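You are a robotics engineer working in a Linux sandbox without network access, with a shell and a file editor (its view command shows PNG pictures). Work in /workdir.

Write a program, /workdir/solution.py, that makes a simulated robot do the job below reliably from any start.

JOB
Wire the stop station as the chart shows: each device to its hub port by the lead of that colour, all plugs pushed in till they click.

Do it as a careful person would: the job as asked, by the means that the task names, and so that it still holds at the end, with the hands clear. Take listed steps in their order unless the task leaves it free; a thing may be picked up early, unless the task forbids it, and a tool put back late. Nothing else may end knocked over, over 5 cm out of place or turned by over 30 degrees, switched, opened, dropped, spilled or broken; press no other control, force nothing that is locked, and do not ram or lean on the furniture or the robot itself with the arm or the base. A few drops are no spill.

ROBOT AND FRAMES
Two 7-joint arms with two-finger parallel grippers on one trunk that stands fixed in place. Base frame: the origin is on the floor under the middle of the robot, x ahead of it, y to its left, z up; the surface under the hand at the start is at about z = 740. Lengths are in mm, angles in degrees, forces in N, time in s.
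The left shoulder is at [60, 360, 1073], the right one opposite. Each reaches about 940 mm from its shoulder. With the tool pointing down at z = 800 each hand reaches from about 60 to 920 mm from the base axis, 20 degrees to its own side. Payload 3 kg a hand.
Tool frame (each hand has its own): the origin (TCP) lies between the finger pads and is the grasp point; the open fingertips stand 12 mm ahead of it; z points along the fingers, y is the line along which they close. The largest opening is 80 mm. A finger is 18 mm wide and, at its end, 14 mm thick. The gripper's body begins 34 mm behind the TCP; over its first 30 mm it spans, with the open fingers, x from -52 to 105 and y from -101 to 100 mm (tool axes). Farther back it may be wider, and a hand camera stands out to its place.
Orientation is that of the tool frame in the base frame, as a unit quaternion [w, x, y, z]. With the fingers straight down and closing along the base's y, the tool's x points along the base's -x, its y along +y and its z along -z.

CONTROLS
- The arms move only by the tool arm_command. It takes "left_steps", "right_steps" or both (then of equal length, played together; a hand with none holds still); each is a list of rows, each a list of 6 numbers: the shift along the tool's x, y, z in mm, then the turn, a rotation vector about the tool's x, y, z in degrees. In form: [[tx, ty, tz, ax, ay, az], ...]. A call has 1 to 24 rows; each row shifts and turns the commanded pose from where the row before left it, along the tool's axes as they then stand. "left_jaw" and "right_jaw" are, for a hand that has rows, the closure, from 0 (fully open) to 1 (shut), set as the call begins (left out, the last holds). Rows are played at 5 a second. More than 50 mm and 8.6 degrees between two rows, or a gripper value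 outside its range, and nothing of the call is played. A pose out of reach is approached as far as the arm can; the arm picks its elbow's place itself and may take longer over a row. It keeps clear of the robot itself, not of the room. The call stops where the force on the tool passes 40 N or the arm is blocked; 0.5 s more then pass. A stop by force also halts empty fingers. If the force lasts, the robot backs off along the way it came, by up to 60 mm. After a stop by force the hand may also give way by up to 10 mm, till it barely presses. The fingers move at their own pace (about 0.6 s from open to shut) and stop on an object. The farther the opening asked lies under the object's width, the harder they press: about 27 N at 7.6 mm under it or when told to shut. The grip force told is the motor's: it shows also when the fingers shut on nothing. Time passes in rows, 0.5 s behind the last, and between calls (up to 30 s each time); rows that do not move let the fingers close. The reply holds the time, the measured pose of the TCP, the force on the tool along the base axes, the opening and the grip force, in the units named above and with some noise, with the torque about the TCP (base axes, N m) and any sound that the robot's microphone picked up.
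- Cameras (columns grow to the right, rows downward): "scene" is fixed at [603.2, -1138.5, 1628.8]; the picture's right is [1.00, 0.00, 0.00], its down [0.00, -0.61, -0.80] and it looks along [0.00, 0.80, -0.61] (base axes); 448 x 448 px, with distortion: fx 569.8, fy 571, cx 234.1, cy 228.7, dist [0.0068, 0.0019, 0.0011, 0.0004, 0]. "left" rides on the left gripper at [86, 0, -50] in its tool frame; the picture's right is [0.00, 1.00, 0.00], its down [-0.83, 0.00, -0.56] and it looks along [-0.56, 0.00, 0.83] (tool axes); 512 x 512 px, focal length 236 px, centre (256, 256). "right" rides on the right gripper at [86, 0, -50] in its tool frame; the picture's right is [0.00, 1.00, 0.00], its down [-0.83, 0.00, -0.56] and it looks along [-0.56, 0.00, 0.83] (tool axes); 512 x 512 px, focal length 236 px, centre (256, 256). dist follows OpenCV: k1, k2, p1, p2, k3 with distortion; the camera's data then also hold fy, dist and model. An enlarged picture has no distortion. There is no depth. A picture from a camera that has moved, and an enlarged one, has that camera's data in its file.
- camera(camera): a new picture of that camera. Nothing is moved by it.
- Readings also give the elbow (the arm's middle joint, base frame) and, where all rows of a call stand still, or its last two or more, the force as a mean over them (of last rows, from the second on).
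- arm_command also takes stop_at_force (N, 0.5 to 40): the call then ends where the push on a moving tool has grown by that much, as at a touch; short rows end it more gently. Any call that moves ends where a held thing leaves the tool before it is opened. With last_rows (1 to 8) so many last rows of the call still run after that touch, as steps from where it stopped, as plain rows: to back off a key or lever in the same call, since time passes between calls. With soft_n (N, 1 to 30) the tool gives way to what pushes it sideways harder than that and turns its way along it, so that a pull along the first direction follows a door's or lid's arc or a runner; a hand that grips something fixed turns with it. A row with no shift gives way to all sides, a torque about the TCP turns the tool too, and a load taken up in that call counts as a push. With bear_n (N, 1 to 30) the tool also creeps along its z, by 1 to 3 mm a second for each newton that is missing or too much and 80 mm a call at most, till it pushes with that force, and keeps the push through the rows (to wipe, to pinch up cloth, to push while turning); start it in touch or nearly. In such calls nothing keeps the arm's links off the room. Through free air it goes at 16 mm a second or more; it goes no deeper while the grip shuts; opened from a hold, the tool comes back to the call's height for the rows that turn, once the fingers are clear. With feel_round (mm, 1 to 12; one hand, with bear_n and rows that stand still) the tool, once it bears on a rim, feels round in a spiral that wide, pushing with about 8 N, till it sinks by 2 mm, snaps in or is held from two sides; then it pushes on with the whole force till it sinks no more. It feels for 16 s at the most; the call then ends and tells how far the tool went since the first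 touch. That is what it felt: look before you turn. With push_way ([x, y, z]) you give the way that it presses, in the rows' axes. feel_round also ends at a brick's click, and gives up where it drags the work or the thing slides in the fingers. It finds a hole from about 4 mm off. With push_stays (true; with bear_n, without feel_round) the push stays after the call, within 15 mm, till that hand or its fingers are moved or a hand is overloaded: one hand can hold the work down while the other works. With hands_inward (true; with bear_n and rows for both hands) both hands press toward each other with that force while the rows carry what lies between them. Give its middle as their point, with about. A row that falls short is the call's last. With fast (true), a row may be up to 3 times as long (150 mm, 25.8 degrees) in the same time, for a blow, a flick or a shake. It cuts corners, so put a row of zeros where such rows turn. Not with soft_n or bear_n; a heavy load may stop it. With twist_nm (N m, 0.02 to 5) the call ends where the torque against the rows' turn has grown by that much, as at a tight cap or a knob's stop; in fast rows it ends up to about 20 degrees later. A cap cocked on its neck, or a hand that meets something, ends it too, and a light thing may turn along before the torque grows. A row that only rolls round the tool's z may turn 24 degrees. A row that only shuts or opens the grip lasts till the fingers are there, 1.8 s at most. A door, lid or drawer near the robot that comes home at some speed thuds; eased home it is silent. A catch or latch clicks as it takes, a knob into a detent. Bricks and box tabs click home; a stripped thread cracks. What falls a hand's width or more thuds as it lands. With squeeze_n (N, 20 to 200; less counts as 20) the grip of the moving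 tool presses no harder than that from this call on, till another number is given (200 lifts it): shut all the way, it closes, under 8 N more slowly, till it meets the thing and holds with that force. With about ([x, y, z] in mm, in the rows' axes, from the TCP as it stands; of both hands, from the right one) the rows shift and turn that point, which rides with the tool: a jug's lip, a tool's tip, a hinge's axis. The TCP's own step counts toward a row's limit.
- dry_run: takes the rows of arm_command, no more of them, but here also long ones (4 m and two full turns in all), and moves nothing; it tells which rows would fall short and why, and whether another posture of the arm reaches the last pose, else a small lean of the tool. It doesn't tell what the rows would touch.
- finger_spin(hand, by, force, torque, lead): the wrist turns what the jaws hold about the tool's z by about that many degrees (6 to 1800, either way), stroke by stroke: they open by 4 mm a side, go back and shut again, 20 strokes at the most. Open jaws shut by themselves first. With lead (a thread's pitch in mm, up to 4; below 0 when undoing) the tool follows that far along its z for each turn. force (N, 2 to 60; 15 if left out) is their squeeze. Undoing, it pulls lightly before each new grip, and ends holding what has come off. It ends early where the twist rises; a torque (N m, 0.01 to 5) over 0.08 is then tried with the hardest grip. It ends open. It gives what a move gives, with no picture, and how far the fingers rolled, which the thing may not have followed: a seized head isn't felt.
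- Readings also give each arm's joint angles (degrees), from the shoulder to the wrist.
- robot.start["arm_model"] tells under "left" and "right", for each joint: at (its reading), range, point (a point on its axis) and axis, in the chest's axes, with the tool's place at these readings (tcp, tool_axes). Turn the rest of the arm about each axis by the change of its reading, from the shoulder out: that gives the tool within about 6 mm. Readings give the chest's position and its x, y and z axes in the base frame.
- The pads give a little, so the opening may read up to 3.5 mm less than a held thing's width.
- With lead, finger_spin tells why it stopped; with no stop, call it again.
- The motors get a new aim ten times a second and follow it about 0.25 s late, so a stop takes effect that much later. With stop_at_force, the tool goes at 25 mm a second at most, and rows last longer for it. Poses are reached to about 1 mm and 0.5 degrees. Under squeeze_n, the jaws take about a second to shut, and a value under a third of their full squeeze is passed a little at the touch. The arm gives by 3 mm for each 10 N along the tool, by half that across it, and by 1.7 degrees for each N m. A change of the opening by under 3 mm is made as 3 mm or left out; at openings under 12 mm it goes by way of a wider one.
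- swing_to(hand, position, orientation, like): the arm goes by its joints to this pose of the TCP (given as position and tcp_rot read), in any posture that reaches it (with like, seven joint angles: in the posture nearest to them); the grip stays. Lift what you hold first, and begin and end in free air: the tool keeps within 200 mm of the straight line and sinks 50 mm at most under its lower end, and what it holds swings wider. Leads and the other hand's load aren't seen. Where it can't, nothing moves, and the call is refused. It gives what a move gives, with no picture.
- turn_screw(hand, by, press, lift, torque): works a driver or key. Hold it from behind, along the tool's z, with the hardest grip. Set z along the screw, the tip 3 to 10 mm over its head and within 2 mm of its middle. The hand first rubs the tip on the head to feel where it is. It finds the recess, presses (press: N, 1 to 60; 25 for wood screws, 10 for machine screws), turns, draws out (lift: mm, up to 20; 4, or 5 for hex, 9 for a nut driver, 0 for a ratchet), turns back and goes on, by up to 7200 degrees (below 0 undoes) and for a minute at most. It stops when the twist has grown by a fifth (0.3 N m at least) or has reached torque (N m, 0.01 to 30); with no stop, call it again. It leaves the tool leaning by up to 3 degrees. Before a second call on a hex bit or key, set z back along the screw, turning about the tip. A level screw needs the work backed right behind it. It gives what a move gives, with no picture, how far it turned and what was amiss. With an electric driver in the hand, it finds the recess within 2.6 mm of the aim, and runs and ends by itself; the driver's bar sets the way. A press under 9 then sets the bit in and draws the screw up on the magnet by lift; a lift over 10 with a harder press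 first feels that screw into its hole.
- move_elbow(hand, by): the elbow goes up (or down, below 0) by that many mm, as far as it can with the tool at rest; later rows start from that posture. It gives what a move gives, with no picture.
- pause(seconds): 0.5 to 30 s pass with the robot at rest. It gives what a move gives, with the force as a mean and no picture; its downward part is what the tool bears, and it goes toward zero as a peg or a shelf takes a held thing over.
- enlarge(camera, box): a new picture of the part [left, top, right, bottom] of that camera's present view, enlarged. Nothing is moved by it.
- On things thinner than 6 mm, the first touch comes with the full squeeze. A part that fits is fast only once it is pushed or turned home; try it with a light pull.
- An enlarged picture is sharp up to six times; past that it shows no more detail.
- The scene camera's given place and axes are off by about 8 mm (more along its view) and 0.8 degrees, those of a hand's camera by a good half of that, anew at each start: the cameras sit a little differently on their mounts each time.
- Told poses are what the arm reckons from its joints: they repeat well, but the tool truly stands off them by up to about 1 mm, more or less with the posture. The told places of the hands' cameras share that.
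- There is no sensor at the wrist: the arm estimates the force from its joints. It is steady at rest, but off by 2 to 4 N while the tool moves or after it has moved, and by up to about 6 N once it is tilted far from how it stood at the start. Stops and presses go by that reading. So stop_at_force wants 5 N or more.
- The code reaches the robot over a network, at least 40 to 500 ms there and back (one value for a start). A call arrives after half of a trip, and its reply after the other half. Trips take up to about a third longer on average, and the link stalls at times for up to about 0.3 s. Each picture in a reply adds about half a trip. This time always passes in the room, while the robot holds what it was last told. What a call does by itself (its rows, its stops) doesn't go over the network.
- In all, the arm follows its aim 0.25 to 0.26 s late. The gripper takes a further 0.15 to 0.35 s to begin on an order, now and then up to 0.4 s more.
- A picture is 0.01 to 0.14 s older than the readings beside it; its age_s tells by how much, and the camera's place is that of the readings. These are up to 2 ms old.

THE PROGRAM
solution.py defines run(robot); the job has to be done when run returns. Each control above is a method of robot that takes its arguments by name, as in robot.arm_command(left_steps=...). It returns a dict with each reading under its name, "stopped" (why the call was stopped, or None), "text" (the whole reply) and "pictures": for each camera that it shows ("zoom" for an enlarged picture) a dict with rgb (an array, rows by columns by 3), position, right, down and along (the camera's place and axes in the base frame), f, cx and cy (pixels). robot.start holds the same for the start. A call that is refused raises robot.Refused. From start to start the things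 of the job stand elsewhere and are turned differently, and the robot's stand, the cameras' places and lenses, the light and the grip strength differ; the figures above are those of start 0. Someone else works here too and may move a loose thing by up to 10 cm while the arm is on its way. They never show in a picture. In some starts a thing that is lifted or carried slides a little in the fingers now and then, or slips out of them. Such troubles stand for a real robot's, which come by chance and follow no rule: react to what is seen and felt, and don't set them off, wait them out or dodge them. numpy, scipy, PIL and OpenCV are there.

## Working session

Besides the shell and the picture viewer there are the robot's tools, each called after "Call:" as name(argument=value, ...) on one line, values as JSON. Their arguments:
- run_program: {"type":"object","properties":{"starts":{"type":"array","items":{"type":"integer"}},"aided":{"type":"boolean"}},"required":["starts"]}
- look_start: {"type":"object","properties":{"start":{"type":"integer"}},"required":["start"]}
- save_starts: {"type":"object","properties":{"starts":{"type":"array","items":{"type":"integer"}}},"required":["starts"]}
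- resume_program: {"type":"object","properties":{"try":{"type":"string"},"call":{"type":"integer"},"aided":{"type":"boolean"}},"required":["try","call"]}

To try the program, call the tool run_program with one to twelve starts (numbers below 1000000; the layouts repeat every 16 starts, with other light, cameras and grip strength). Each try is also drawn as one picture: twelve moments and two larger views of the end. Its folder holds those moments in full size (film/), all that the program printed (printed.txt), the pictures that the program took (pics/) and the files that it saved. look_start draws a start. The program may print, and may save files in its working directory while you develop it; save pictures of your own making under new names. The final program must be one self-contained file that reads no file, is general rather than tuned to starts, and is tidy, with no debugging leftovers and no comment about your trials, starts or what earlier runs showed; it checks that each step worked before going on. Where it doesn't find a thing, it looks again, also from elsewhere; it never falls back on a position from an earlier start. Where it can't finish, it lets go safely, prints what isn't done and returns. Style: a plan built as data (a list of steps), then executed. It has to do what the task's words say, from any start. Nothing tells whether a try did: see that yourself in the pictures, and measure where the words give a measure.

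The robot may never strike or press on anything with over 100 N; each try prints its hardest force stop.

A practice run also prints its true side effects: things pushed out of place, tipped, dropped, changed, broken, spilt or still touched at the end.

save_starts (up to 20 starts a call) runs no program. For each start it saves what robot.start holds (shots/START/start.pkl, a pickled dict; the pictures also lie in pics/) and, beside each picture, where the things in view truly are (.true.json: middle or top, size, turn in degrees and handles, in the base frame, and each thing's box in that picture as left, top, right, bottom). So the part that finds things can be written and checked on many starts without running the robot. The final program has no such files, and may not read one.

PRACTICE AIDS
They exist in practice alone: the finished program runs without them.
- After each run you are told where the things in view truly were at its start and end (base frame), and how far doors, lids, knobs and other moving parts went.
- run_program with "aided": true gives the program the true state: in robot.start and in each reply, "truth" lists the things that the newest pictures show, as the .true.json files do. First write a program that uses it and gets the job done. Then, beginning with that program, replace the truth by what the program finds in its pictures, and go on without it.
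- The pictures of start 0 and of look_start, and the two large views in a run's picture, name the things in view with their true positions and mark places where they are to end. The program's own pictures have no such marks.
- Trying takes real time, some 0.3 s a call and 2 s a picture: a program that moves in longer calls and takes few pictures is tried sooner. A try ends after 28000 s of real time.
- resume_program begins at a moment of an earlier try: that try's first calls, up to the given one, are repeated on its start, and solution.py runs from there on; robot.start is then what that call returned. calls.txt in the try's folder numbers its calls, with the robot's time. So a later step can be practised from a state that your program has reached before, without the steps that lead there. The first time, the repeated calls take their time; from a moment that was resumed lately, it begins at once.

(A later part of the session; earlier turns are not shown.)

```bash
cd /workdir && ls && wc -l src/* && cat build.sh exp.sh ed.py && cat src/p0_head.py src/p1_rail.py
```

```text
__pycache__
a1.py
build.sh
cal.pkl
core.py
e2.py
e3.py
e4.py
e5.py
e6.py
e7.py
e_common.py
ed.py
exp.sh
kin.py
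lg.py
lib0.py
lib1.py
pics
runs
sh.py
shots
show.py
sm.py
solution.py
src
start0
t1.py
t10.py
t11.py
t12.py
t13.py
t14.py
t15.py
t2.py
t3.py
t4.py
t5.py
t6.py
t7.py
t8.py
t9.py
top.py
util.py
v
   78 src/dev.py
  132 src/p0_head.py
  109 src/p1_rail.py
  193 src/p3_leads.py
  299 src/p4_station.py
  103 src/p5_arms.py
  283 src/p6_job.py
 1197 total
#!/bin/bash
cd /workdir
cat src/p[0-9]_*.py > core.py
if [ "$1" = final ]; then grep -v '^ *NOTE(' core.py > solution.py; else cat core.py src/dev.py > solution.py; fi
python3 -m py_compile solution.py
#!/bin/bash
cd /workdir; ./build.sh; cat core.py $1 src/dev.py > solution.py; python3 -m py_compile solution.py
def sub(f,*pairs):
    f='/workdir/src/'+[n for n in __import__('os').listdir('/workdir/src') if n.startswith(f)][0]
    s=open(f).read()
    for a,b in zip(pairs[::2],pairs[1::2]):
        assert s.count(a)==1,(f,a,s.count(a))
        s=s.replace(a,b)
    open(f,'w').write(s)
def cut(f,start,end,new):
    f='/workdir/src/'+[n for n in __import__('os').listdir('/workdir/src') if n.startswith(f)][0]
    s=open(f).read(); assert s.count(start)==1,(f,start,s.count(start))
    i=s.index(start); j=s.index(end,i+1) if end else len(s)
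    open(f,'w').write(s[:i]+new+s[j:])
"""Wires the stop station as its chart shows.

The hand cameras find the sockets by their labels and read the chart. Each lead
is drawn by its cord to a free spot, taken by one plug in each hand and pushed
home at both ends.
"""
from collections import Counter
from dataclasses import dataclass, field
from itertools import product

import cv2
import numpy as np
from scipy import ndimage, optimize
from scipy.spatial import cKDTree
from scipy.spatial.transform import Rotation, Slerp

HANDS = ("left", "right")
SIDE = {"left": 1, "right": -1}
OTHER = {"left": "right", "right": "left"}
COLOURS = ("red", "green", "blue", "yellow", "white")

# The bench and the parts, in mm.
TABLE = 740.0
SOCKET_HEIGHT = 45.0
SOCKET_OFFSETS = np.array([240.0, 165, 80, 40, 0, -40, -80, -165, -240, -315])
IS_PORT = np.abs(SOCKET_OFFSETS) < 100
LABEL_RISE = np.where(IS_PORT, 27.0, 28.2)      # from a socket up to the middle of its label
LABEL_SIZES = np.where(IS_PORT[:, None], [18.0, 20.0], [46.0, 25.0])
PLUG_RADIUS = 7.5
PLUG_HALF = 30.0
BODY_FRONT, NUT_FRONT = 10.0, 19.0              # along a plug, from its middle
PLUG_PROFILE = ([-30.1, -30, -19.1, -19, 19, 19.1, 29.5, 29.6], [2.5, 3.5, 4.5, 7.5, 7.5, 5, 5, 0])
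# A held plug's edges as its hand's camera sees them: along it, radius, degrees to each side of the top.
PLUG_RINGS = ((-29.7, 2.5, 75), (-18.5, 7.5, 135), (10.0, 7.2, 50), (19.0, 7.4, 50))
CORD_RADIUS = 2.5
CORD_LENGTH = 375.0
CORD_STEP = 5.0

# A lead's colour as a multiple of the table's, and how well a plug must match its pattern.
TINTS = {"red": (1.57, 0.25, 0.20), "green": (0.33, 1.23, 0.52),
         "blue": (0.25, 0.67, 1.44), "yellow": (1.95, 1.47, 0.19)}
PLUG_MATCH = 0.62

# The hands.
FINGER_LINE = 0.29              # tangent of the angle from a hand camera's axis to the fingertips
CORD_GRIP = TABLE + 13.4        # height of the TCP with the fingertips just off the table
PITCH = 15.0                    # a hand leans back by this much to hold a level plug
ROLL = 12.0                     # and outward by this much at the rail
ASIDE_ROLL = 22.0               # and by this much to make room for the other hand
PLUG_IN_HAND = np.array([7.0, 0.0, -8.0])       # the plug's middle from the TCP: ahead, left, up
STRETCH = (330.0, 797.0)        # least and most from the shoulder to the wrist
ELBOW_OUT = [-76, 47, 104, 129, -48, 73, 52]    # a posture that keeps the wrists bent and apart
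WRIST = 207.0                   # from the TCP back to the wrist
WIDE_OPEN, PLUG_OPENING, CORD_OPENING, SHUT = 80.0, 29.0, 20.0, 0.0
HAND_BALLS = np.array([[0, y, z, 24] for y in (-80, -40, 0, 40, 80) for z in (-55, -85)]
                      + [[0, 0, z, 55] for z in (-135, -180, -225)] + [[95, 0, -62, 22], [-30, 0, -62, 22]], float)

# Views of the rail: back from it, each hand's distance from its middle, height, yaw, pitch, roll.
SURVEY_POSES = ((185, 150, 170, -5, 30, 0), (100, 190, 160, -30, 0, 0),
                (60, 150, 105, 0, 15, 0), (110, 190, 125, 10, 25, 15))


class Trouble(Exception):
    """A step did not work out."""


def heading(yaw):
    return np.array([np.cos(np.radians(yaw)), np.sin(np.radians(yaw))])


def bearing(vector):
    return np.degrees(np.arctan2(vector[..., 1], vector[..., 0]))


def wrap(angle, period=360.0):
    return (angle + period / 2) % period - period / 2


def turned(vectors, angle):
    return vectors @ np.array([heading(angle), heading(angle + 90)])


def at_height(xy, z):
    xy = np.asarray(xy, float)
    return np.concatenate([xy, np.full(xy.shape[:-1] + (1,), float(z))], -1)


def point_tree(points):
    """For distances to these points on the table, of which there may be none."""
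    return cKDTree(np.vstack([np.reshape(points, (-1, 2)), [[-1000, 0]]]))


# ---------------------------------------------------------------- pictures

class View:
    """A picture with its camera; `mount` corrects the camera's told pose."""

    def __init__(self, picture, hand, mount):
        self.rgb = np.asarray(picture["rgb"], np.float32)
        self.hand = hand
        self.focal = float(picture["f"])
        self.centre = np.array([picture["cx"], picture["cy"]], float) - 0.5
        self.told_place = np.array(picture["position"], float)
        self.told_axes = np.array([picture[k] for k in ("right", "down", "along")], float)
        self.correct(mount)

    def correct(self, mount):
        self.place = self.told_place + mount[:3] @ self.told_axes
        self.axes = Rotation.from_rotvec(mount[3:], degrees=True).as_matrix() @ self.told_axes

    def project(self, points):
        local = (np.asarray(points, float) - self.place) @ self.axes.T
        return self.centre + self.focal * local[..., :2] / np.maximum(local[..., 2:], 1e-3)

    def rays(self, pixels):
        return at_height((np.asarray(pixels, float) - self.centre) / self.focal, 1.0) @ self.axes

    def clear_of_fingers(self, points):
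        local = (points - self.place) @ self.axes.T
        return local[..., 1] < FINGER_LINE * local[..., 2]

    def sample(self, points, image=None):
        """The picture at a grid of points in space, and where it shows them."""
        pixels = self.project(points).astype(np.float32)
        shown = ((pixels > 1) & (pixels < len(self.rgb) - 2)).all(-1)
        image = self.rgb if image is None else image
        return cv2.remap(image, pixels, None, cv2.INTER_LINEAR), shown


def upright_grid(x, ys, zs):
    z, y = np.meshgrid(zs, ys, indexing="ij")
    return np.stack([np.full_like(y, x), y, z], -1)


# ---------------------------------------------------------------- the rail

def find_rail(views):
    """Middles of the ten labels, roughly: the best match of their pattern."""
    step = 2.0
    ys = np.arange(900, -900, -step)
    zs = np.arange(18, -19, -step)
    offsets = np.arange(280, -360, -step)
    pattern = np.zeros((len(zs), len(offsets)), np.float32)
    for offset, (width, height) in zip(SOCKET_OFFSETS, LABEL_SIZES):
        pattern[np.ix_(np.abs(zs) < height / 2, np.abs(offsets - offset) < width / 2)] = 1
    pattern = cv2.GaussianBlur(pattern, (0, 0), 1.5)
    pattern -= pattern.mean()
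    best = (0.0, None)
    for x in np.arange(600, 950, 4.0):
        grid = upright_grid(x, ys, zs + TABLE + SOCKET_HEIGHT + LABEL_RISE.mean())
        match = 0
        for view in views:
            strip, shown = view.sample(grid)
            white = strip.min(-1)
            if shown.mean() > 0.1:
                white = np.where(shown, white - white[shown].mean(), 0).astype(np.float32)
                match = match + cv2.matchTemplate(white, pattern, cv2.TM_CCOEFF_NORMED)[0]
        if np.max(match) > best[0]:
            best = (np.max(match), (x, ys[np.argmax(match)] - offsets[0]))
    if best[0] < 0.3 * len(views):
        raise Trouble("the rail is not seen")
    x, y = best[1]
    return np.stack([np.full(len(LABEL_RISE), x), y + SOCKET_OFFSETS, TABLE + SOCKET_HEIGHT + LABEL_RISE], -1)


def label_pixel(view, middle, size, slack):
    """The pixel at the middle of a white label, if all of it is seen."""
    step = 0.25
    ys = middle[1] - np.arange(-size[0] / 2 - slack - 3, size[0] / 2 + slack + 3, step)
    zs = middle[2] - np.arange(-size[1] / 2 - slack - 3, size[1] / 2 + slack + 3, step)
    patch, shown = view.sample(upright_grid(middle[0], ys, zs))
    if shown.mean() < 0.8:
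        return None
    white = patch.min(-1)
    core = np.ix_(np.abs(zs - middle[2]) < size[1] / 2, np.abs(ys - middle[1]) < size[0] / 2)
    paper, ground = np.percentile(white[core], 88), np.percentile(white, 35)
    _, parts = cv2.connectedComponents((white > 0.58 * paper + 0.42 * ground).astype(np.uint8))
    counts = np.bincount(parts[core].ravel(), minlength=2)[1:]
    if not counts.any():
        return None
    hull = cv2.convexHull(np.argwhere(parts == 1 + counts.argmax())[:, ::-1].astype(np.int32))
    left, top, width, height = cv2.boundingRect(hull)
    moments = cv2.moments(hull)
    whole = (np.abs(np.array([width, height]) * step - size) < 1.5 + 0.04 * size).all()
    if not whole or moments["m00"] < 0.86 * width * height:
        return None
    if not shown[max(top - 4, 0):top + height + 4, max(left - 4, 0):left + width + 4].all():
        return None
    return view.project([middle[0], ys[0] - step * moments["m10"] / moments["m00"],
                         zs[0] - step * moments["m01"] / moments["m00"]])


def calibrate(views, labels):
    """Fits the labels' places and both cameras' mounts to all views at once."""
    def unpack(values):
        x, slope, z = values[12:15]
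        ys = values[15:]
        places = np.stack([x + slope * (ys - ys.mean()) / 300, ys, z + LABEL_RISE], -1)
        return dict(zip(HANDS, values[:12].reshape(2, 6))), places

    def errors(values, sightings):
        mounts, places = unpack(values)
        out = [values[:12] / np.tile([5, 5, 5, 0.8, 0.8, 0.8], 2), values[13:14] / 2,
               (np.diff(values[15:]) - np.diff(SOCKET_OFFSETS)) / 2]
        for view, indices, pixels in sightings:
            view.correct(mounts[view.hand])
            reach = np.linalg.norm(places[indices] - view.place, axis=1)[:, None]
            blur = view.focal * (0.0012 + 0.15 / reach)
            out.append(((view.project(places[indices]) - pixels) / blur).ravel())
        return np.concatenate(out)

    values = np.concatenate([np.zeros(12), [labels[0, 0], 0, labels[0, 2] - LABEL_RISE[0]], labels[:, 1]])
    for slack in (10, 4):
        sightings = []
        for view in views:
            found = {i: label_pixel(view, labels[i], LABEL_SIZES[i], slack) for i in range(len(labels))}
            indices = [i for i in found if found[i] is not None]
            if indices:
                sightings.append((view, indices, np.array([found[i] for i in indices])))
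        for hand in HANDS:
            if sum(len(s[1]) >= 2 for s in sightings if s[0].hand == hand) < 3:
                raise Trouble("too few labels are seen")
        values = optimize.least_squares(errors, values, args=(sightings,), loss="cauchy").x
        mounts, labels = unpack(values)
        for view in views:
            view.correct(mounts[view.hand])
    return mounts, labels


def find_edge(views, face):
    """The x of the table's front edge, or of the nearest part of the table that is seen."""
    xs = np.arange(face - 480, face - 200, 2.0)
    edges = []
    for view in views:
        grid = np.stack(np.meshgrid(xs, view.place[1] + np.arange(-250, 251, 5.0), indexing="ij"), -1)
        rgb, shown = view.sample(at_height(grid, TABLE))
        seen = shown.all(1)
        profile = np.log(np.median(rgb[seen], axis=1) + 5)
        change = np.linalg.norm(ndimage.gaussian_filter1d(profile, 1.5, axis=0, order=1), axis=1)
        edges.append(xs[seen][change.argmax() if change.max() > 0.012 else 0])
    return max(edges)
```

```bash
cd /workdir && cat src/p3_leads.py
```

```text
# ---------------------------------------------------------------- leads on the table

@dataclass
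class Plug:
    """A plug on the table: its middle, and the way its nose points."""
    place: np.ndarray
    yaw: float
    score: float = 1.0
    cord: np.ndarray = None     # points CORD_STEP apart, from the plug's tail on

    def points(self):
        return self.place + np.outer(np.arange(-25, 31, CORD_STEP), heading(self.yaw))


@dataclass
class Lead:
    """What is seen of a loose lead."""
    plugs: list
    buried: int                 # how many points of its cord lie under another lead

    def points(self):
        return np.concatenate([np.zeros((0, 2))] + [part for p in self.plugs for part in (p.points(), p.cord)])

    def clearness(self):
        return sum(2 + plug.score + len(plug.cord) / 100 for plug in self.plugs)

    def frame(self):
        """The point between the plugs, and the way that the lead points."""
        middle = np.mean([p.place for p in self.plugs], axis=0)
        far = np.mean([p.cord[:32][-1] for p in self.plugs], axis=0)
        return middle, bearing(middle - far)

    def by_hand(self):
        """The plug for each hand, so that the cord opens without a loop."""
        middle, yaw = self.frame()

        def leftness(plug):
            ways = np.unwrap(bearing(np.diff(plug.cord[::3], axis=0)), period=360)
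            bend = ways[-1] - ways[0] if len(ways) > 9 else 0
            return (plug.place - middle) @ heading(yaw + 90) + (bend if abs(bend) > 100 else 0)

        return dict(zip(HANDS, sorted(self.plugs, key=leftness, reverse=True)))


def hue_of(colour):
    red, green, blue = np.moveaxis(np.asarray(colour), -1, 0)
    return np.degrees(np.arctan2(np.sqrt(3) * (green - blue), 2 * red - green - blue))


def colour_shares(ratio):
    """How much of each pixel each lead colour fills, from its ratio to the table."""
    chroma = ratio - ratio.mean(-1, keepdims=True)
    hue = hue_of(ratio)
    shares = {}
    for colour, tint in TINTS.items():
        pure = np.array(tint) - np.mean(tint)
        alike = np.clip((24 - np.abs(wrap(hue - hue_of(tint)))) / 8, 0, 1)
        shares[colour] = np.clip(chroma @ pure / (pure @ pure), 0, 1) * alike
    grey = np.clip((0.36 - np.ptp(ratio, axis=-1) / ratio.max(-1)) / 0.1, 0, 1)
    bright = np.clip((ratio.min(-1) - 1.08) / 0.6, 0, 1)
    warm = np.clip((ratio[..., 0] / ratio[..., 2] - 1.05) / 0.08, 0, 1) * np.clip((ratio.min(-1) - 0.7) / 0.4, 0, 1)
    shares["white"] = np.minimum(bright + 0.5 * warm, 1) * grey
    return shares


def plug_pattern(cells, camera):
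    """Where a plug shows its colour and where its black nose in the table's map.

    The cells and the camera are given from the plug's middle: along, across, up.
    """
    rays = at_height(cells, CORD_RADIUS - PLUG_RADIUS) - camera
    colour = np.zeros(cells.shape[:-1], np.float32)
    black = np.zeros_like(colour)
    for height in np.linspace(-PLUG_RADIUS, PLUG_RADIUS, 21):
        probe = camera + rays * (height - camera[2]) / rays[..., 2:]
        along = probe[..., 0]
        solid = np.hypot(probe[..., 1], height) < np.interp(along, *PLUG_PROFILE)
        colour[solid] = (along < BODY_FRONT)[solid]
        black[solid] = (along > NUT_FRONT)[solid]
    return [cv2.GaussianBlur(layer, (0, 0), 0.8).ravel() for layer in (colour, black)]


def correlation(samples, pattern):
    samples = samples - samples.mean(-1, keepdims=True)
    pattern = pattern - pattern.mean()
    return samples @ pattern / (np.linalg.norm(samples, axis=-1) * np.linalg.norm(pattern) + 1e-6)


class TableMap:
    """The table from above in one view: the share of each lead colour in each cell."""

    def __init__(self, view, station, low, high, step):
        self.low, self.step, self.camera = np.array(low, float), step, view.place
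        self.grid = np.stack(np.meshgrid(*(np.arange(a, b, step) for a, b in zip(low, high)),
                                         indexing="ij"), -1)
        cells = at_height(self.grid, TABLE + CORD_RADIUS)
        rgb, shown = view.sample(cells)
        shown &= ~station.hides(view.place, cells) & view.clear_of_fingers(cells)
        if not shown.any():
            raise Trouble("the table is not in view")
        usual = np.median(rgb[shown], axis=0)
        bare = shown & (np.ptp(rgb / usual, axis=-1) < 0.35)
        small = cv2.resize(np.where(bare[..., None], rgb, usual), None, fx=step / 3, fy=step / 3,
                           interpolation=cv2.INTER_AREA)
        ground = cv2.resize(cv2.medianBlur(small.astype(np.uint8), 27), rgb.shape[1::-1])
        ratio = np.where(shown[..., None], (rgb + 2) / (ground + 2.0), 1).astype(np.float32)
        ratio = cv2.GaussianBlur(ratio, (0, 0), 0.6 / step)
        self.on_table = self.grid[..., 0] > station.edge
        self.shares = colour_shares(ratio)
        self.black = np.clip((0.7 - ratio.max(-1)) / 0.4, 0, 1)

    def read(self, layer, points):
        index = np.moveaxis((points - self.low) / self.step, -1, 0)
        return ndimage.map_coordinates(layer, index, order=1)

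    def covered(self, colour):
        """Points that lead-sized stretches of this colour cover."""
        parts, _ = ndimage.label((self.shares[colour] > 0.3) & self.on_table, np.ones((3, 3)))
        areas = np.bincount(parts.ravel()) * self.step ** 2
        return self.grid[(parts > 0) & (areas[parts] > 70)]

    def fit_plug(self, colour, place):
        """The best match of a plug near a place."""
        cells = np.stack(np.meshgrid(np.arange(-36, 45, 1.5), np.arange(-18, 18.1, 1.5), indexing="ij"), -1)
        along, across = cells.reshape(-1, 2).T

        def score(poses, wanted):
            poses = np.atleast_2d(poses)
            ahead = heading(poses[:, 2]).T[:, None]
            points = poses[:, None, :2] + along[:, None] * ahead + across[:, None] * ahead[..., ::-1] * [-1, 1]
            return (0.8 * correlation(self.read(self.shares[colour], points), wanted[0])
                    + 0.2 * correlation(self.read(self.black, points), wanted[1]))

        poses = np.array([[*(place + shift * heading(yaw) + aside * heading(yaw + 90)), yaw]
                          for yaw in range(0, 360, 12) for shift in (-3, 3, 9, 15) for aside in (-3, 0, 3)])
        pose = poses[score(poses, plug_pattern(cells, np.array([0, 0, 1000.0]))).argmax()]
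        camera = at_height(turned(self.camera[:2] - pose[:2], -pose[2]), self.camera[2] - TABLE - PLUG_RADIUS)
        wanted = plug_pattern(cells, camera)
        best = optimize.minimize(lambda p: -score(p, wanted)[0], pose, method="Nelder-Mead", options=dict(
            initial_simplex=pose + np.vstack([np.zeros(3), np.diag([3, 3, 6])]), xatol=0.1, fatol=1e-3))
        return Plug(best.x[:2], wrap(best.x[2]), -best.fun)

    def plugs(self, colour):
        """The plugs of one colour, the clearest first, each with its cord."""
        size = 2 * round(4.5 / self.step) + 1
        thick = cv2.erode((self.shares[colour] * self.on_table).astype(np.float32),
                          cv2.getStructuringElement(cv2.MORPH_ELLIPSE, (size, size)))
        thick = cv2.GaussianBlur(thick, (0, 0), 2.5 / self.step)
        found = []
        for _ in range(6):
            if thick.max() < 0.3:
                break
            place = self.grid[np.unravel_index(thick.argmax(), thick.shape)]
            plug = self.fit_plug(colour, place)
            offset = self.grid - plug.place
            thick[(np.abs(offset @ heading(plug.yaw) + 5) < 22) & (np.abs(offset @ heading(plug.yaw + 90)) < 10)] = 0
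            thick[np.linalg.norm(self.grid - place, axis=-1) < 8] = 0
            if plug.score > PLUG_MATCH and all(np.linalg.norm(plug.place - p.place) > 11 for p in found):
                plug.cord = self.follow_cord(colour, plug)
                found.append(plug)
        return sorted(found, key=lambda plug: -plug.score)[:2]

    def follow_cord(self, colour, plug):
        """The smoothest track along the cord from a plug to past its middle, or as far as it is seen."""
        turns = np.arange(-21, 22, 3.5)
        tracks, ways = np.array([[plug.place - PLUG_HALF * heading(plug.yaw)]]), np.array([plug.yaw + 180])
        scores, gaps = np.zeros(1), np.zeros(1)
        best_score, best = 0.0, tracks[0]
        while len(tracks) and tracks.shape[1] * CORD_STEP < 0.58 * CORD_LENGTH:
            parents, turn = np.repeat(np.arange(len(ways)), len(turns)), np.tile(turns, len(ways))
            ways = ways[parents] + turn
            points = tracks[parents, -1] + CORD_STEP * heading(ways).T
            share = self.read(self.shares[colour], points)
            scores = scores[parents] + np.minimum(share / 0.45, 1) + 0.05 * share - 0.5 * (turn / 16) ** 2
            gaps = np.where(share > 0.2, 0, gaps[parents] + 1)
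            order = np.flatnonzero(gaps < 6)
            order = order[np.argsort(-scores[order])]
            states = np.round(np.column_stack([points / 1.5, ways / 3.5])[order])
            keep = order[np.sort(np.unique(states, axis=0, return_index=True)[1])[:150]]
            tracks = np.concatenate([tracks[parents[keep]], points[keep, None]], axis=1)
            ways, scores, gaps = ways[keep], scores[keep], gaps[keep]
            if len(keep) and scores[0] > best_score + 0.3:
                best_score, best = scores[0], tracks[0]
        return best

    def lead(self, colour):
        plugs = self.plugs(colour)
        cords = np.concatenate([plug.cord for plug in plugs] + [np.zeros((0, 2))])
        fine = np.concatenate([cords, (cords[1:] + cords[:-1]) / 2])
        others = np.max([self.read(self.shares[c], fine) for c in COLOURS if c != colour], axis=0)
        return Lead(plugs, int((others > self.read(self.shares[colour], fine) + 0.2).sum()))
```

```bash
cd /workdir && cat src/p4_station.py
```

```text
# ---------------------------------------------------------------- poses and room

@dataclass
class Pose:
    place: np.ndarray
    axes: np.ndarray

    def moved(self, *shift):
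        return Pose(self.place + np.array(shift, float), self.axes)

    def at_height(self, z):
        return Pose(at_height(self.place[:2], z), self.axes)

    def balls(self):
        return self.place + HAND_BALLS[:, :3] @ self.axes.T


def hand_pose(place, yaw=0.0, pitch=0.0, roll=0.0):
    """Fingers down and camera behind, then turned, rolled and leant back."""
    turn = Rotation.from_euler("ZXY", [yaw, roll, -pitch], degrees=True).as_matrix()
    return Pose(np.array(place, float), turn * [-1, 1, -1])


def hold_of(place, tilt=0.0, yaw=0.0):
    """A plug's pose in the tool's frame, from where it sits ahead, left and up, and how its nose is raised."""
    level = hand_pose(place, 0, PITCH).axes.T
    return Pose(level @ place, level @ Rotation.from_euler("ZY", [yaw, -tilt], degrees=True).as_matrix())


def plug_pose(xy, z, yaw=0.0, roll=0.0, hold=hold_of(PLUG_IN_HAND)):
    """The pose of a hand whose plug lies level and has its middle there."""
    axes = Rotation.from_euler("ZX", [yaw, roll], degrees=True).as_matrix() @ hold.axes.T
    return Pose(at_height(xy, z) - axes @ hold.place, axes)


def find_hold(view, pose):
    """How the plug sits in the hand, from its edges in an enlarged picture; and how well they match."""
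    rings = [(along, radius, angle) for along, radius, arc in PLUG_RINGS
             for angle in np.radians(np.arange(-arc, arc + 1, 25 / radius ** 0.5))]
    along, radius, angle = np.transpose(rings)
    level = pose.axes @ hand_pose([0, 0, 0], 0, PITCH).axes.T
    image = cv2.GaussianBlur(np.sqrt(view.rgb), (0, 0), 1.3)

    def match(holds, width):
        holds = np.atleast_2d(holds)
        turns = Rotation.from_euler("ZY", holds[:, [4, 3]] * [1, -1], degrees=True).as_matrix()
        sides = []
        for size in (radius - width, radius + width):
            local = np.stack([along, size * np.sin(angle), size * np.cos(angle)])
            points = pose.place + (holds[:, None, :3] + (turns @ local).swapaxes(1, 2)) @ level.T
            sides.append(view.sample(points, image)[0])
        contrast = np.linalg.norm(sides[0] - sides[1], axis=-1)
        return (contrast / (contrast + 1)).mean(1)

    starts = []
    for tilt in np.arange(-14, 31, 2.0):
        shifts = np.array(list(product(range(-12, 13, 3), (-1, -0.5, 0, 0.5, 1), np.arange(-10, 7, 0.5))))
        holds = np.hstack([PLUG_IN_HAND + shifts, np.tile([tilt, 0], (len(shifts), 1))])
        scores = match(holds, 0.4)
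        starts.append((scores.max(), *holds[scores.argmax()]))
    fits = [optimize.minimize(lambda hold: -match(hold, 0.2)[0], start, method="Nelder-Mead", options=dict(
        initial_simplex=start + np.vstack([np.zeros(5), np.diag([2, 0.3, 0.3, 1.5, 1.5])]), xatol=0.05, fatol=1e-4))
            for _, *start in sorted(starts)[-5:]]
    best = min(fits, key=lambda fit: fit.fun)
    return best.x, -best.fun


def gap_between(one, other):
    distances = np.linalg.norm(one.balls()[:, None] - other.balls(), axis=-1)
    return (distances - HAND_BALLS[:, 3] - HAND_BALLS[:, 3:]).min()


def finger_room(obstacles, place, yaw, opening):
    """How far the fingers, set down there, stay from all obstacles."""
    feet = [[ahead, aside] for ahead in (-4, 4) for aside in np.linspace(-1, 1, 5) * (opening / 2 + 8)]
    return obstacles.query(place + turned(np.array(feet), yaw))[0].min() - 6


@dataclass
class Wire:
    """A row of the chart, with the numbers of its sockets along the rail."""
    colour: str
    device: int
    port: int


@dataclass
class Station:
    sockets: np.ndarray
    edge: float                                     # x of the table's front edge
    wired: list = field(default_factory=list)

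    @property
    def face(self):
        return self.sockets[:, 0].mean()

    @property
    def middle(self):
        return self.sockets[[0, -1], 1].mean()

    def beside(self, y, margin):
        return (y < self.sockets[0, 1] + margin) & (y > self.sockets[-1, 1] - margin)

    def hides(self, camera, cells):
        share = (self.face - camera[0]) / np.maximum(cells[..., 0] - camera[0], 1e-6)
        hit = camera + share[..., None] * (cells - camera)
        return (share < 1) & (hit[..., 2] > TABLE + 18) & self.beside(hit[..., 1], 70)

    def depth_under(self, points, wires=None, margin=25.0):
        """How deep points lie under the bows of plugged leads; below 0 in front of them."""
        points = np.atleast_2d(points)
        depth = np.full(len(points), -1000.0)
        for wire in self.wired if wires is None else wires:
            ends = self.sockets[[wire.device, wire.port], 1]
            half = np.ptp(ends) / 2
            aside = np.maximum(np.abs(points[:, 1] - ends.mean()) - margin, 0) / half
            bow = 70 + (np.sqrt(max((CORD_LENGTH / 2) ** 2 - half ** 2, 900)) - 25) * (1 - aside ** 1.5)
            depth = np.maximum(depth, np.where(aside < 1, points[:, 0] - self.face + bow, -1000))
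        return depth

    def room_for(self, pose):
        """How far a low hand's body stays from the rail and the plugs in it."""
        balls = pose.balls()
        room = np.where(self.beside(balls[:, 1], 100), self.face - balls[:, 0] - HAND_BALLS[:, 3], 1000)
        low = balls[balls[:, 2] - HAND_BALLS[:, 3] < TABLE + SOCKET_HEIGHT + 12]
        return min([room.min(), *(-self.depth_under(low, margin=35.0) + 70)])


# ---------------------------------------------------------------- choosing a way

@dataclass
class Taking:
    """Which hand takes its plug first, and where it holds it for the other."""
    cost: float
    first: str
    plugs: dict
    aside: Pose


@dataclass
class Drag:
    """The pose at which a hand pinches a cord, and those through which it draws it."""
    cost: float
    hand: str
    path: list


class Planner:
    """Finds how one loose lead can be brought into both hands."""

    def __init__(self, arms, station, lead, own, clutter):
        self.arms, self.station, self.lead = arms, station, lead
        self.own, self.others = point_tree(own), point_tree(clutter)

    def crowding(self, points):
        """The length along each row of points, in cm, that comes close to another lead."""
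        return (self.others.query(points, distance_upper_bound=10)[0] < 10).sum(-1) * CORD_STEP / 10

    def grips(self, hand, plug, partner=None, margin=0.0):
        """Poses in which the hand can take a plug, the straightest first."""
        if plug.place[0] < self.station.edge + 12 + 2 * margin or self.station.depth_under(plug.place)[0] > -margin:
            return
        for yaw in plug.yaw + np.array([0, 7, -7, 14, -14]):
            pose = plug_pose(plug.place, TABLE + PLUG_RADIUS, yaw)
            feet = pose.place[:2], yaw, PLUG_OPENING
            if (abs(yaw) < 70 - margin and self.arms.spare_reach(hand, pose) > 3 + margin
                    and finger_room(self.others, *feet) > margin / 2
                    and (partner is None or finger_room(point_tree(partner.points()), *feet) > PLUG_RADIUS)
                    and self.station.room_for(pose) > 8 + margin / 2):
                yield pose

    def aside_pose(self, first, other_grip, other_plug):
        """Where the first hand holds its plug so that the other has room, if anywhere."""
        side, yaw = SIDE[first], np.clip(other_plug.yaw, -35, 35)
        for (back, out), inward in product(((70, 175), (110, 165), (30, 190), (150, 155), (70, 215)), (0, 15, 30)):
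            place = other_plug.place + turned(np.array([-back, side * out]), yaw)
            pose = plug_pose(place, TABLE + 40, yaw - side * inward, -side * ASIDE_ROLL)
            if (self.arms.spare_reach(first, pose) > 20 and self.station.room_for(pose) > 10
                    and self.station.depth_under(place)[0] < 20 and place[0] > self.station.edge - 40
                    and gap_between(pose, other_grip) > 28):
                return pose
        return None

    def taking(self, plugs, margin=0.0):
        """The best way to take these two plugs where they lie, if there is one."""
        grips = {}
        for hand in HANDS:
            grips[hand] = next(self.grips(hand, plugs[hand], plugs[OTHER[hand]], margin), None)
            if grips[hand] is None:
                return None
        options = []
        for first in HANDS:
            second = plugs[OTHER[first]]
            aside = self.aside_pose(first, grips[OTHER[first]], second)
            if aside is not None:
                bend = second.place - 185 * heading(second.yaw)
                swept = np.linspace(bend, np.linspace(plugs[first].place, aside.place[:2], 4)[1:], 36, axis=1)
                rolled = second.place + 20 * SIDE[OTHER[first]] * heading(second.yaw + 90)
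                tight = max(0, 12 - finger_room(self.others, rolled, second.yaw, PLUG_OPENING))
                far = max(0, 40 - self.arms.spare_reach(OTHER[first], grips[OTHER[first]]))
                near_edge = max(0, self.station.edge + 70 - second.place[0])
                cost = 0.4 * self.crowding(swept).sum() + 0.15 * tight + 0.03 * far + 0.03 * near_edge
                options.append(Taking(cost, first, plugs, aside))
        return min(options, key=lambda option: option.cost, default=None)

    def cord_grips(self, plug):
        """Spots where a plug's cord can be pinched, as (length from the plug, place, yaw, room)."""
        own = self.lead.points()
        for index in range(6, len(plug.cord) - 2):
            place, yaw = plug.cord[index], bearing(plug.cord[index - 2] - plug.cord[index + 2])
            offset = own - place
            apart = own[(np.abs(offset @ heading(yaw + 90)) > 9) & (np.linalg.norm(offset, axis=1) > 19)]
            room = min(finger_room(self.others, place, yaw, CORD_OPENING),
                       finger_room(point_tree(apart), place, yaw, CORD_OPENING) + 3)
            if (room > 3 and place[0] > self.station.edge + 8 and self.station.depth_under(place)[0] < 5
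                    and self.station.room_for(hand_pose(at_height(place, CORD_GRIP), yaw)) > 10):
                yield index * CORD_STEP, place, yaw, room

    def dragging(self, cost, places, yaws):
        """A drag through these places by the nearer hand, if that reaches them."""
        hand = "left" if places[0][1] + places[-1][1] > 0 else "right"
        easiest = np.mean(yaws) + 75 * SIDE[hand]
        path = [hand_pose(at_height(place, CORD_GRIP), yaw + wrap(easiest, 180) - easiest)
                for place, yaw in zip(places, yaws)]
        if all(self.arms.spare_reach(hand, pose) > 5 and self.station.room_for(pose) > 10 for pose in path):
            return Drag(cost, hand, path)
        return None

    def parting(self):
        """A drag that draws one plug away from the other."""
        middle, _ = self.lead.frame()
        options = []
        for plug in self.lead.plugs:
            outward = heading(plug.yaw + 90) * np.sign((plug.place - middle) @ heading(plug.yaw + 90))
            crowded = self.crowding(plug.points() + 45 * outward)
            options += [self.dragging(3 + 0.02 * length + crowded, [place, place + 40 * outward], [yaw, yaw])
                        for length, place, yaw, _ in self.cord_grips(plug) if length < 130]
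        return min(filter(None, options), key=lambda option: option.cost, default=None)

    def towing(self, margin):
        """The best drag by the cord's middle that leaves both plugs fit to be taken."""
        grips = [(0.025 * abs(length - CORD_LENGTH / 2) + 0.3 * max(0, 10 - room), *place, yaw)
                 for plug in self.lead.plugs for length, place, yaw, room in self.cord_grips(plug)]
        if not grips:
            return None
        grip_cost, *place, grip_yaw = min(grips)
        middle, yaw = self.lead.frame()
        hitches, turns = trailer_tracks(np.array(place), middle)
        points = self.lead.points()[::2] - place
        costs = 3 + grip_cost + 0.008 * np.linalg.norm(np.diff(hitches, axis=1), axis=2).sum(1)
        costs += 0.015 * np.abs(wrap(yaw + turns[:, -1])) + 0.015 * np.abs(turns[:, -1])
        costs += 0.02 * np.maximum(0, self.station.edge - hitches[:, -1, 0])
        for stage, weight in ((3, 0.6), (6, 0.6), (9, 0.6), (-1, 2.5)):
            costs += weight * self.crowding(np.array([hitch + turned(points, turn) for hitch, turn
                                                      in zip(hitches[:, stage], turns[:, stage])]))
        best = None
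        for index in np.argsort(costs):
            if best and costs[index] > best.cost:
                break
            turn = turns[index, -1]
            goal = hitches[index, -1] + turned(middle - place, turn)
            taking = self.taking({hand: Plug(goal + 26 * SIDE[hand] * heading(yaw + turn + 90), wrap(yaw + turn))
                                  for hand in HANDS}, margin)
            drag = taking and self.dragging(costs[index] + taking.cost + 0.3 * (20 - margin),
                                            hitches[index], grip_yaw + turns[index])
            if drag and (best is None or drag.cost < best.cost):
                best = drag
        return best

    def ways(self):
        """What can be done with the lead as it lies."""
        plugs = self.lead.plugs
        taking = self.taking(self.lead.by_hand()) if len(plugs) == 2 else None
        if not plugs or taking and taking.cost < 3:
            return [taking]
        if len(plugs) == 2 and point_tree(plugs[0].points()).query(plugs[1].points())[0].min() < 38:
            return [taking, self.parting() or self.towing(20.0)]
        return [taking, self.towing(20.0) or self.towing(8.0)]


def trailer_tracks(hitch, axle):
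    """Ways to pull a hitch, and how a trailer turns along each of them."""
    tracks = []
    for way, length, back in product(range(0, 360, 15), range(0, 361, 45), (0, 50, 100)):
        if length or (back and not way):
            corner = hitch + length * heading(way)
            along = np.linspace(0, length + back, 13)
            tracks.append(corner - np.outer(np.maximum(length - along, 0), heading(way))
                          - np.outer(np.maximum(along - length, 0), [1, 0]))
    tracks, bar = np.array(tracks), np.linalg.norm(axle - hitch)
    yaws, axles, pulled = [], axle, np.ones(len(tracks), bool)
    for hitches in tracks.swapaxes(0, 1):
        pulled &= np.linalg.norm(axles - hitches, axis=1) > bar - 2
        yaws.append(bearing(axles - hitches))
        axles = hitches + bar * heading(yaws[-1]).T
    yaws = np.unwrap(yaws, period=360, axis=0).T
    return tracks[pulled], (yaws - yaws[:, :1])[pulled]
```

```bash
cd /workdir && cat src/p5_arms.py src/dev.py
```

```text
# ---------------------------------------------------------------- the arms

class Arms:
    """Moves the hands to poses in the base frame and takes their pictures."""

    def __init__(self, robot):
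        self.robot, self.state = robot, robot.start
        self.mounts = {hand: np.zeros(6) for hand in HANDS}
        self.shoulders = {hand: np.add(robot.start["chest position"], robot.start["arm_model"][hand]["point"][1])
                          for hand in HANDS}

    def pose(self, hand):
        w, x, y, z = self.state[hand + "_tcp_rot"]
        return Pose(np.array(self.state[hand + "_position"], float), Rotation.from_quat([x, y, z, w]).as_matrix())

    def width(self, hand):
        return self.state[hand + "_width"]

    def holds_plug(self, hand):
        return abs(self.width(hand) - 2 * PLUG_RADIUS) < 3.5

    def spare_reach(self, hand, pose):
        """How far the arm stays from the ends of its reach, and its wrist from the end of its turn."""
        arm = pose.place - self.shoulders[hand]
        stretch = np.linalg.norm(arm - WRIST * pose.axes[:, 2])
        outward = wrap(SIDE[hand] * (bearing(-pose.axes[:, 0]) - bearing(arm)) + 60) - 60
        return min(STRETCH[1] - stretch, stretch - STRETCH[0], 3 * (0.115 * stretch - 4 - outward))

    def look(self, hand, box=None):
        reply = self.robot.camera(camera=hand) if box is None else self.robot.enlarge(camera=hand, box=box)
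        return View(next(iter(reply["pictures"].values())), hand, self.mounts[hand])

    def call(self, control, **options):
        try:
            self.state = getattr(self.robot, control)(**options)
        except self.robot.Refused as refusal:
            raise Trouble(f"a move was refused: {refusal}") from refusal
        return self.state

    def command(self, rows, openings=None, **options):
        options.update({hand + "_steps": np.asarray(steps, float).tolist() for hand, steps in rows.items()})
        options.update({hand + "_jaw": 1 - opening / WIDE_OPEN for hand, opening in (openings or {}).items()})
        return self.call("arm_command", **options)

    def put_elbows_out(self):
        """Brings arms whose posture has drifted back to the usual one; the hands end where they are."""
        for hand in HANDS:
            if np.abs(np.subtract(self.state[hand + "_joint angles"], ELBOW_OUT)[[2, 4]]).max() > 14:
                self.call("swing_to", hand=hand, position=self.state[hand + "_position"],
                          orientation=self.state[hand + "_tcp_rot"], like=ELBOW_OUT)

    def set_opening(self, hand, opening):
        self.command({hand: np.zeros((1, 6))}, {hand: opening})

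    def rows_along(self, paths, pace):
        """Rows that ease the hands together through their lists of poses."""
        paths = {hand: [self.pose(hand)] + path for hand, path in paths.items()}
        places = {hand: np.array([pose.place for pose in path]) for hand, path in paths.items()}
        turns = {hand: Rotation.from_matrix([pose.axes for pose in path]) for hand, path in paths.items()}
        lengths = np.max([np.linalg.norm(np.diff(p, axis=0), axis=1) / pace for p in places.values()]
                         + [np.degrees((t[:-1].inv() * t[1:]).magnitude()) / 8.5 for t in turns.values()], axis=0)
        knots = np.concatenate([[0], np.cumsum(lengths + 1e-6)])
        even = np.linspace(0, 1, int(np.ceil(1.3 * knots[-1])) + 1)
        done = np.minimum(knots[-1] * (even + np.sin(np.pi / 2 * even) ** 2) / 2, knots[-1])
        rows = {}
        for hand in paths:
            turn = Slerp(knots, turns[hand])(done)
            shifts = np.diff([np.interp(done, knots, column) for column in places[hand].T]).T
            rows[hand] = np.hstack([turn[:-1].inv().apply(shifts), (turn[:-1].inv() * turn[1:]).as_rotvec(degrees=True)])
        return rows

    def move(self, goals, openings=None, pace=49.0, **options):
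        """Takes each hand to a pose or through a list of poses, by at most `pace` mm a row."""
        paths = {hand: goal if isinstance(goal, list) else [goal] for hand, goal in goals.items()}
        rows = self.rows_along(paths, pace)
        for first in range(0, len(next(iter(rows.values()))), 24):
            stopped = self.command({h: rows[h][first:first + 24] for h in rows}, openings, **options)["stopped"]
            if stopped:
                raise Trouble(stopped)
        for hand, path in paths.items():
            if np.linalg.norm(self.pose(hand).place - path[-1].place) > 8:
                raise Trouble(f"the {hand} hand did not arrive")

    def rise(self, height):
        """Brings hands that are lower straight up to a height."""
        poses = {hand: self.pose(hand) for hand in HANDS}
        goals = {hand: pose.moved(0, 0, height - pose.place[2]) for hand, pose in poses.items()
                 if pose.place[2] < height - 10}
        if goals:
            self.move(goals)

    def lower(self, hand, pose):
        """Brings the hand down to a pose, the last stretch gently."""
        self.move({hand: pose.moved(0, 0, 17)}, pace=20.0)
        self.move({hand: pose}, pace=3.0, stop_at_force=15)

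    def let_go(self, hand):
        """Opens the fingers a little and draws them back along their length."""
        self.set_opening(hand, PLUG_OPENING - 3)
        pose = self.pose(hand)
        self.move({hand: pose.moved(*(-70 * pose.axes[:, 2]))}, pace=30.0)


# ---- development wrapper (not part of the final program)
import pickle as _pk, time as _time, traceback as _tb
_LOG = []
_OUT = open("trace.txt", "w")
np.set_printoptions(precision=1, suppress=True, linewidth=200)


def _say(*a):
    print(*a, file=_OUT, flush=True)


def _fmt(x):
    if isinstance(x, Plug):
        return "plug(%.0f,%.0f,%.0f deg,%.2f)" % (*x.place, x.yaw, x.score)
    if isinstance(x, Taking):
        return "take %s %.1f L%s R%s aside%s" % (x.first, x.cost, _fmt(x.plugs["left"]), _fmt(x.plugs["right"]), x.aside.place.round())
    if isinstance(x, Drag):
        return "drag %s %.1f %s -> %s" % (x.hand, x.cost, x.path[0].place[:2].round(), [x.path[len(x.path) // 2].place[:2].round().tolist(), x.path[-1].place[:2].round().tolist()])
    if isinstance(x, list) and x and isinstance(x[0], tuple) and isinstance(x[0][1], Wire):
        return "\n" + "\n".join("      %.1f %s %s" % (o[0], o[1].colour, _fmt(o[2])) for o in sorted(x, key=lambda o: o[0])[:4])
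    if isinstance(x, dict) and x and isinstance(next(iter(x.values())), Planner):
        return "\n" + "\n".join("      %s %s buried %d" % (c, [_fmt(p) + str(len(p.cord)) for p in pl.lead.plugs], pl.lead.buried) for c, pl in x.items())
    return str(x)


def NOTE(*a):
    _say("  #", *[_fmt(x) for x in a])
    if a and isinstance(a[0], str) and a[0]:
        _Spy.step = a[0]


class _Spy:
    step = ""

    def __init__(s, r):
        s._r, s.start, s.Refused, s.n, s.state = r, r.start, r.Refused, 0, r.start
        s.truth = None

    def __getattr__(s, name):
        def call(**k):
            s.n += 1
            rep = getattr(s._r, name)(**k)
            if name in ("camera", "enlarge"):
                _LOG.append(dict(tag="%d %s" % (s.n, s.step), n=s.n, hand=k["camera"], pic=next(iter(rep["pictures"].values())), truth=rep.get("truth"),
                                 state={a: b for a, b in s.state.items() if a not in ("pictures", "arm_model")}, box=k.get("box")))
                _say(s.n, name, k["camera"])
            elif "left_position" in rep:
                s.state = rep
                for h in HANDS:
                    if h + "_steps" in k or k.get("hand") == h:
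                        held = ""
                        if rep.get("truth") and 5 < rep[h + "_width"] < 20:
                            w, x, y, z = rep[h + "_tcp_rot"]; R = (Rotation.from_quat([x, y, z, w]).as_matrix() * [-1, 1, -1]) @ Rotation.from_euler("y", PITCH, degrees=True).as_matrix()
                            for t in rep["truth"]:
                                d = np.array(t["centre"]) - rep[h + "_position"]
                                if "plug" in t["name"] and np.linalg.norm(d) < 25:
                                    held += " held %s tilt %s" % (d @ R, t.get("tilt"))
                        _say(s.n, "t", rep["t"], h[0], rep[h + "_position"], "F", rep[h + "_wrist_force"], "w", rep[h + "_width"], held, (rep["stopped"] or "")[:150], rep.get("heard", ""))
                if "out of reach" in rep["text"] or "would" in rep["text"]:
                    _say("SHORT", [l for l in rep["text"].split("\n") if "reach" in l or "would" in l], rep["left_joint angles"], rep["right_joint angles"])
            return rep
        return call


_run = run


def run(robot):
    spy = _Spy(robot)
    try:
        _run(spy)
    except Exception:
        _say(_tb.format_exc())
        raise
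    finally:
        _pk.dump(_LOG, open("log.pkl", "wb"))
```

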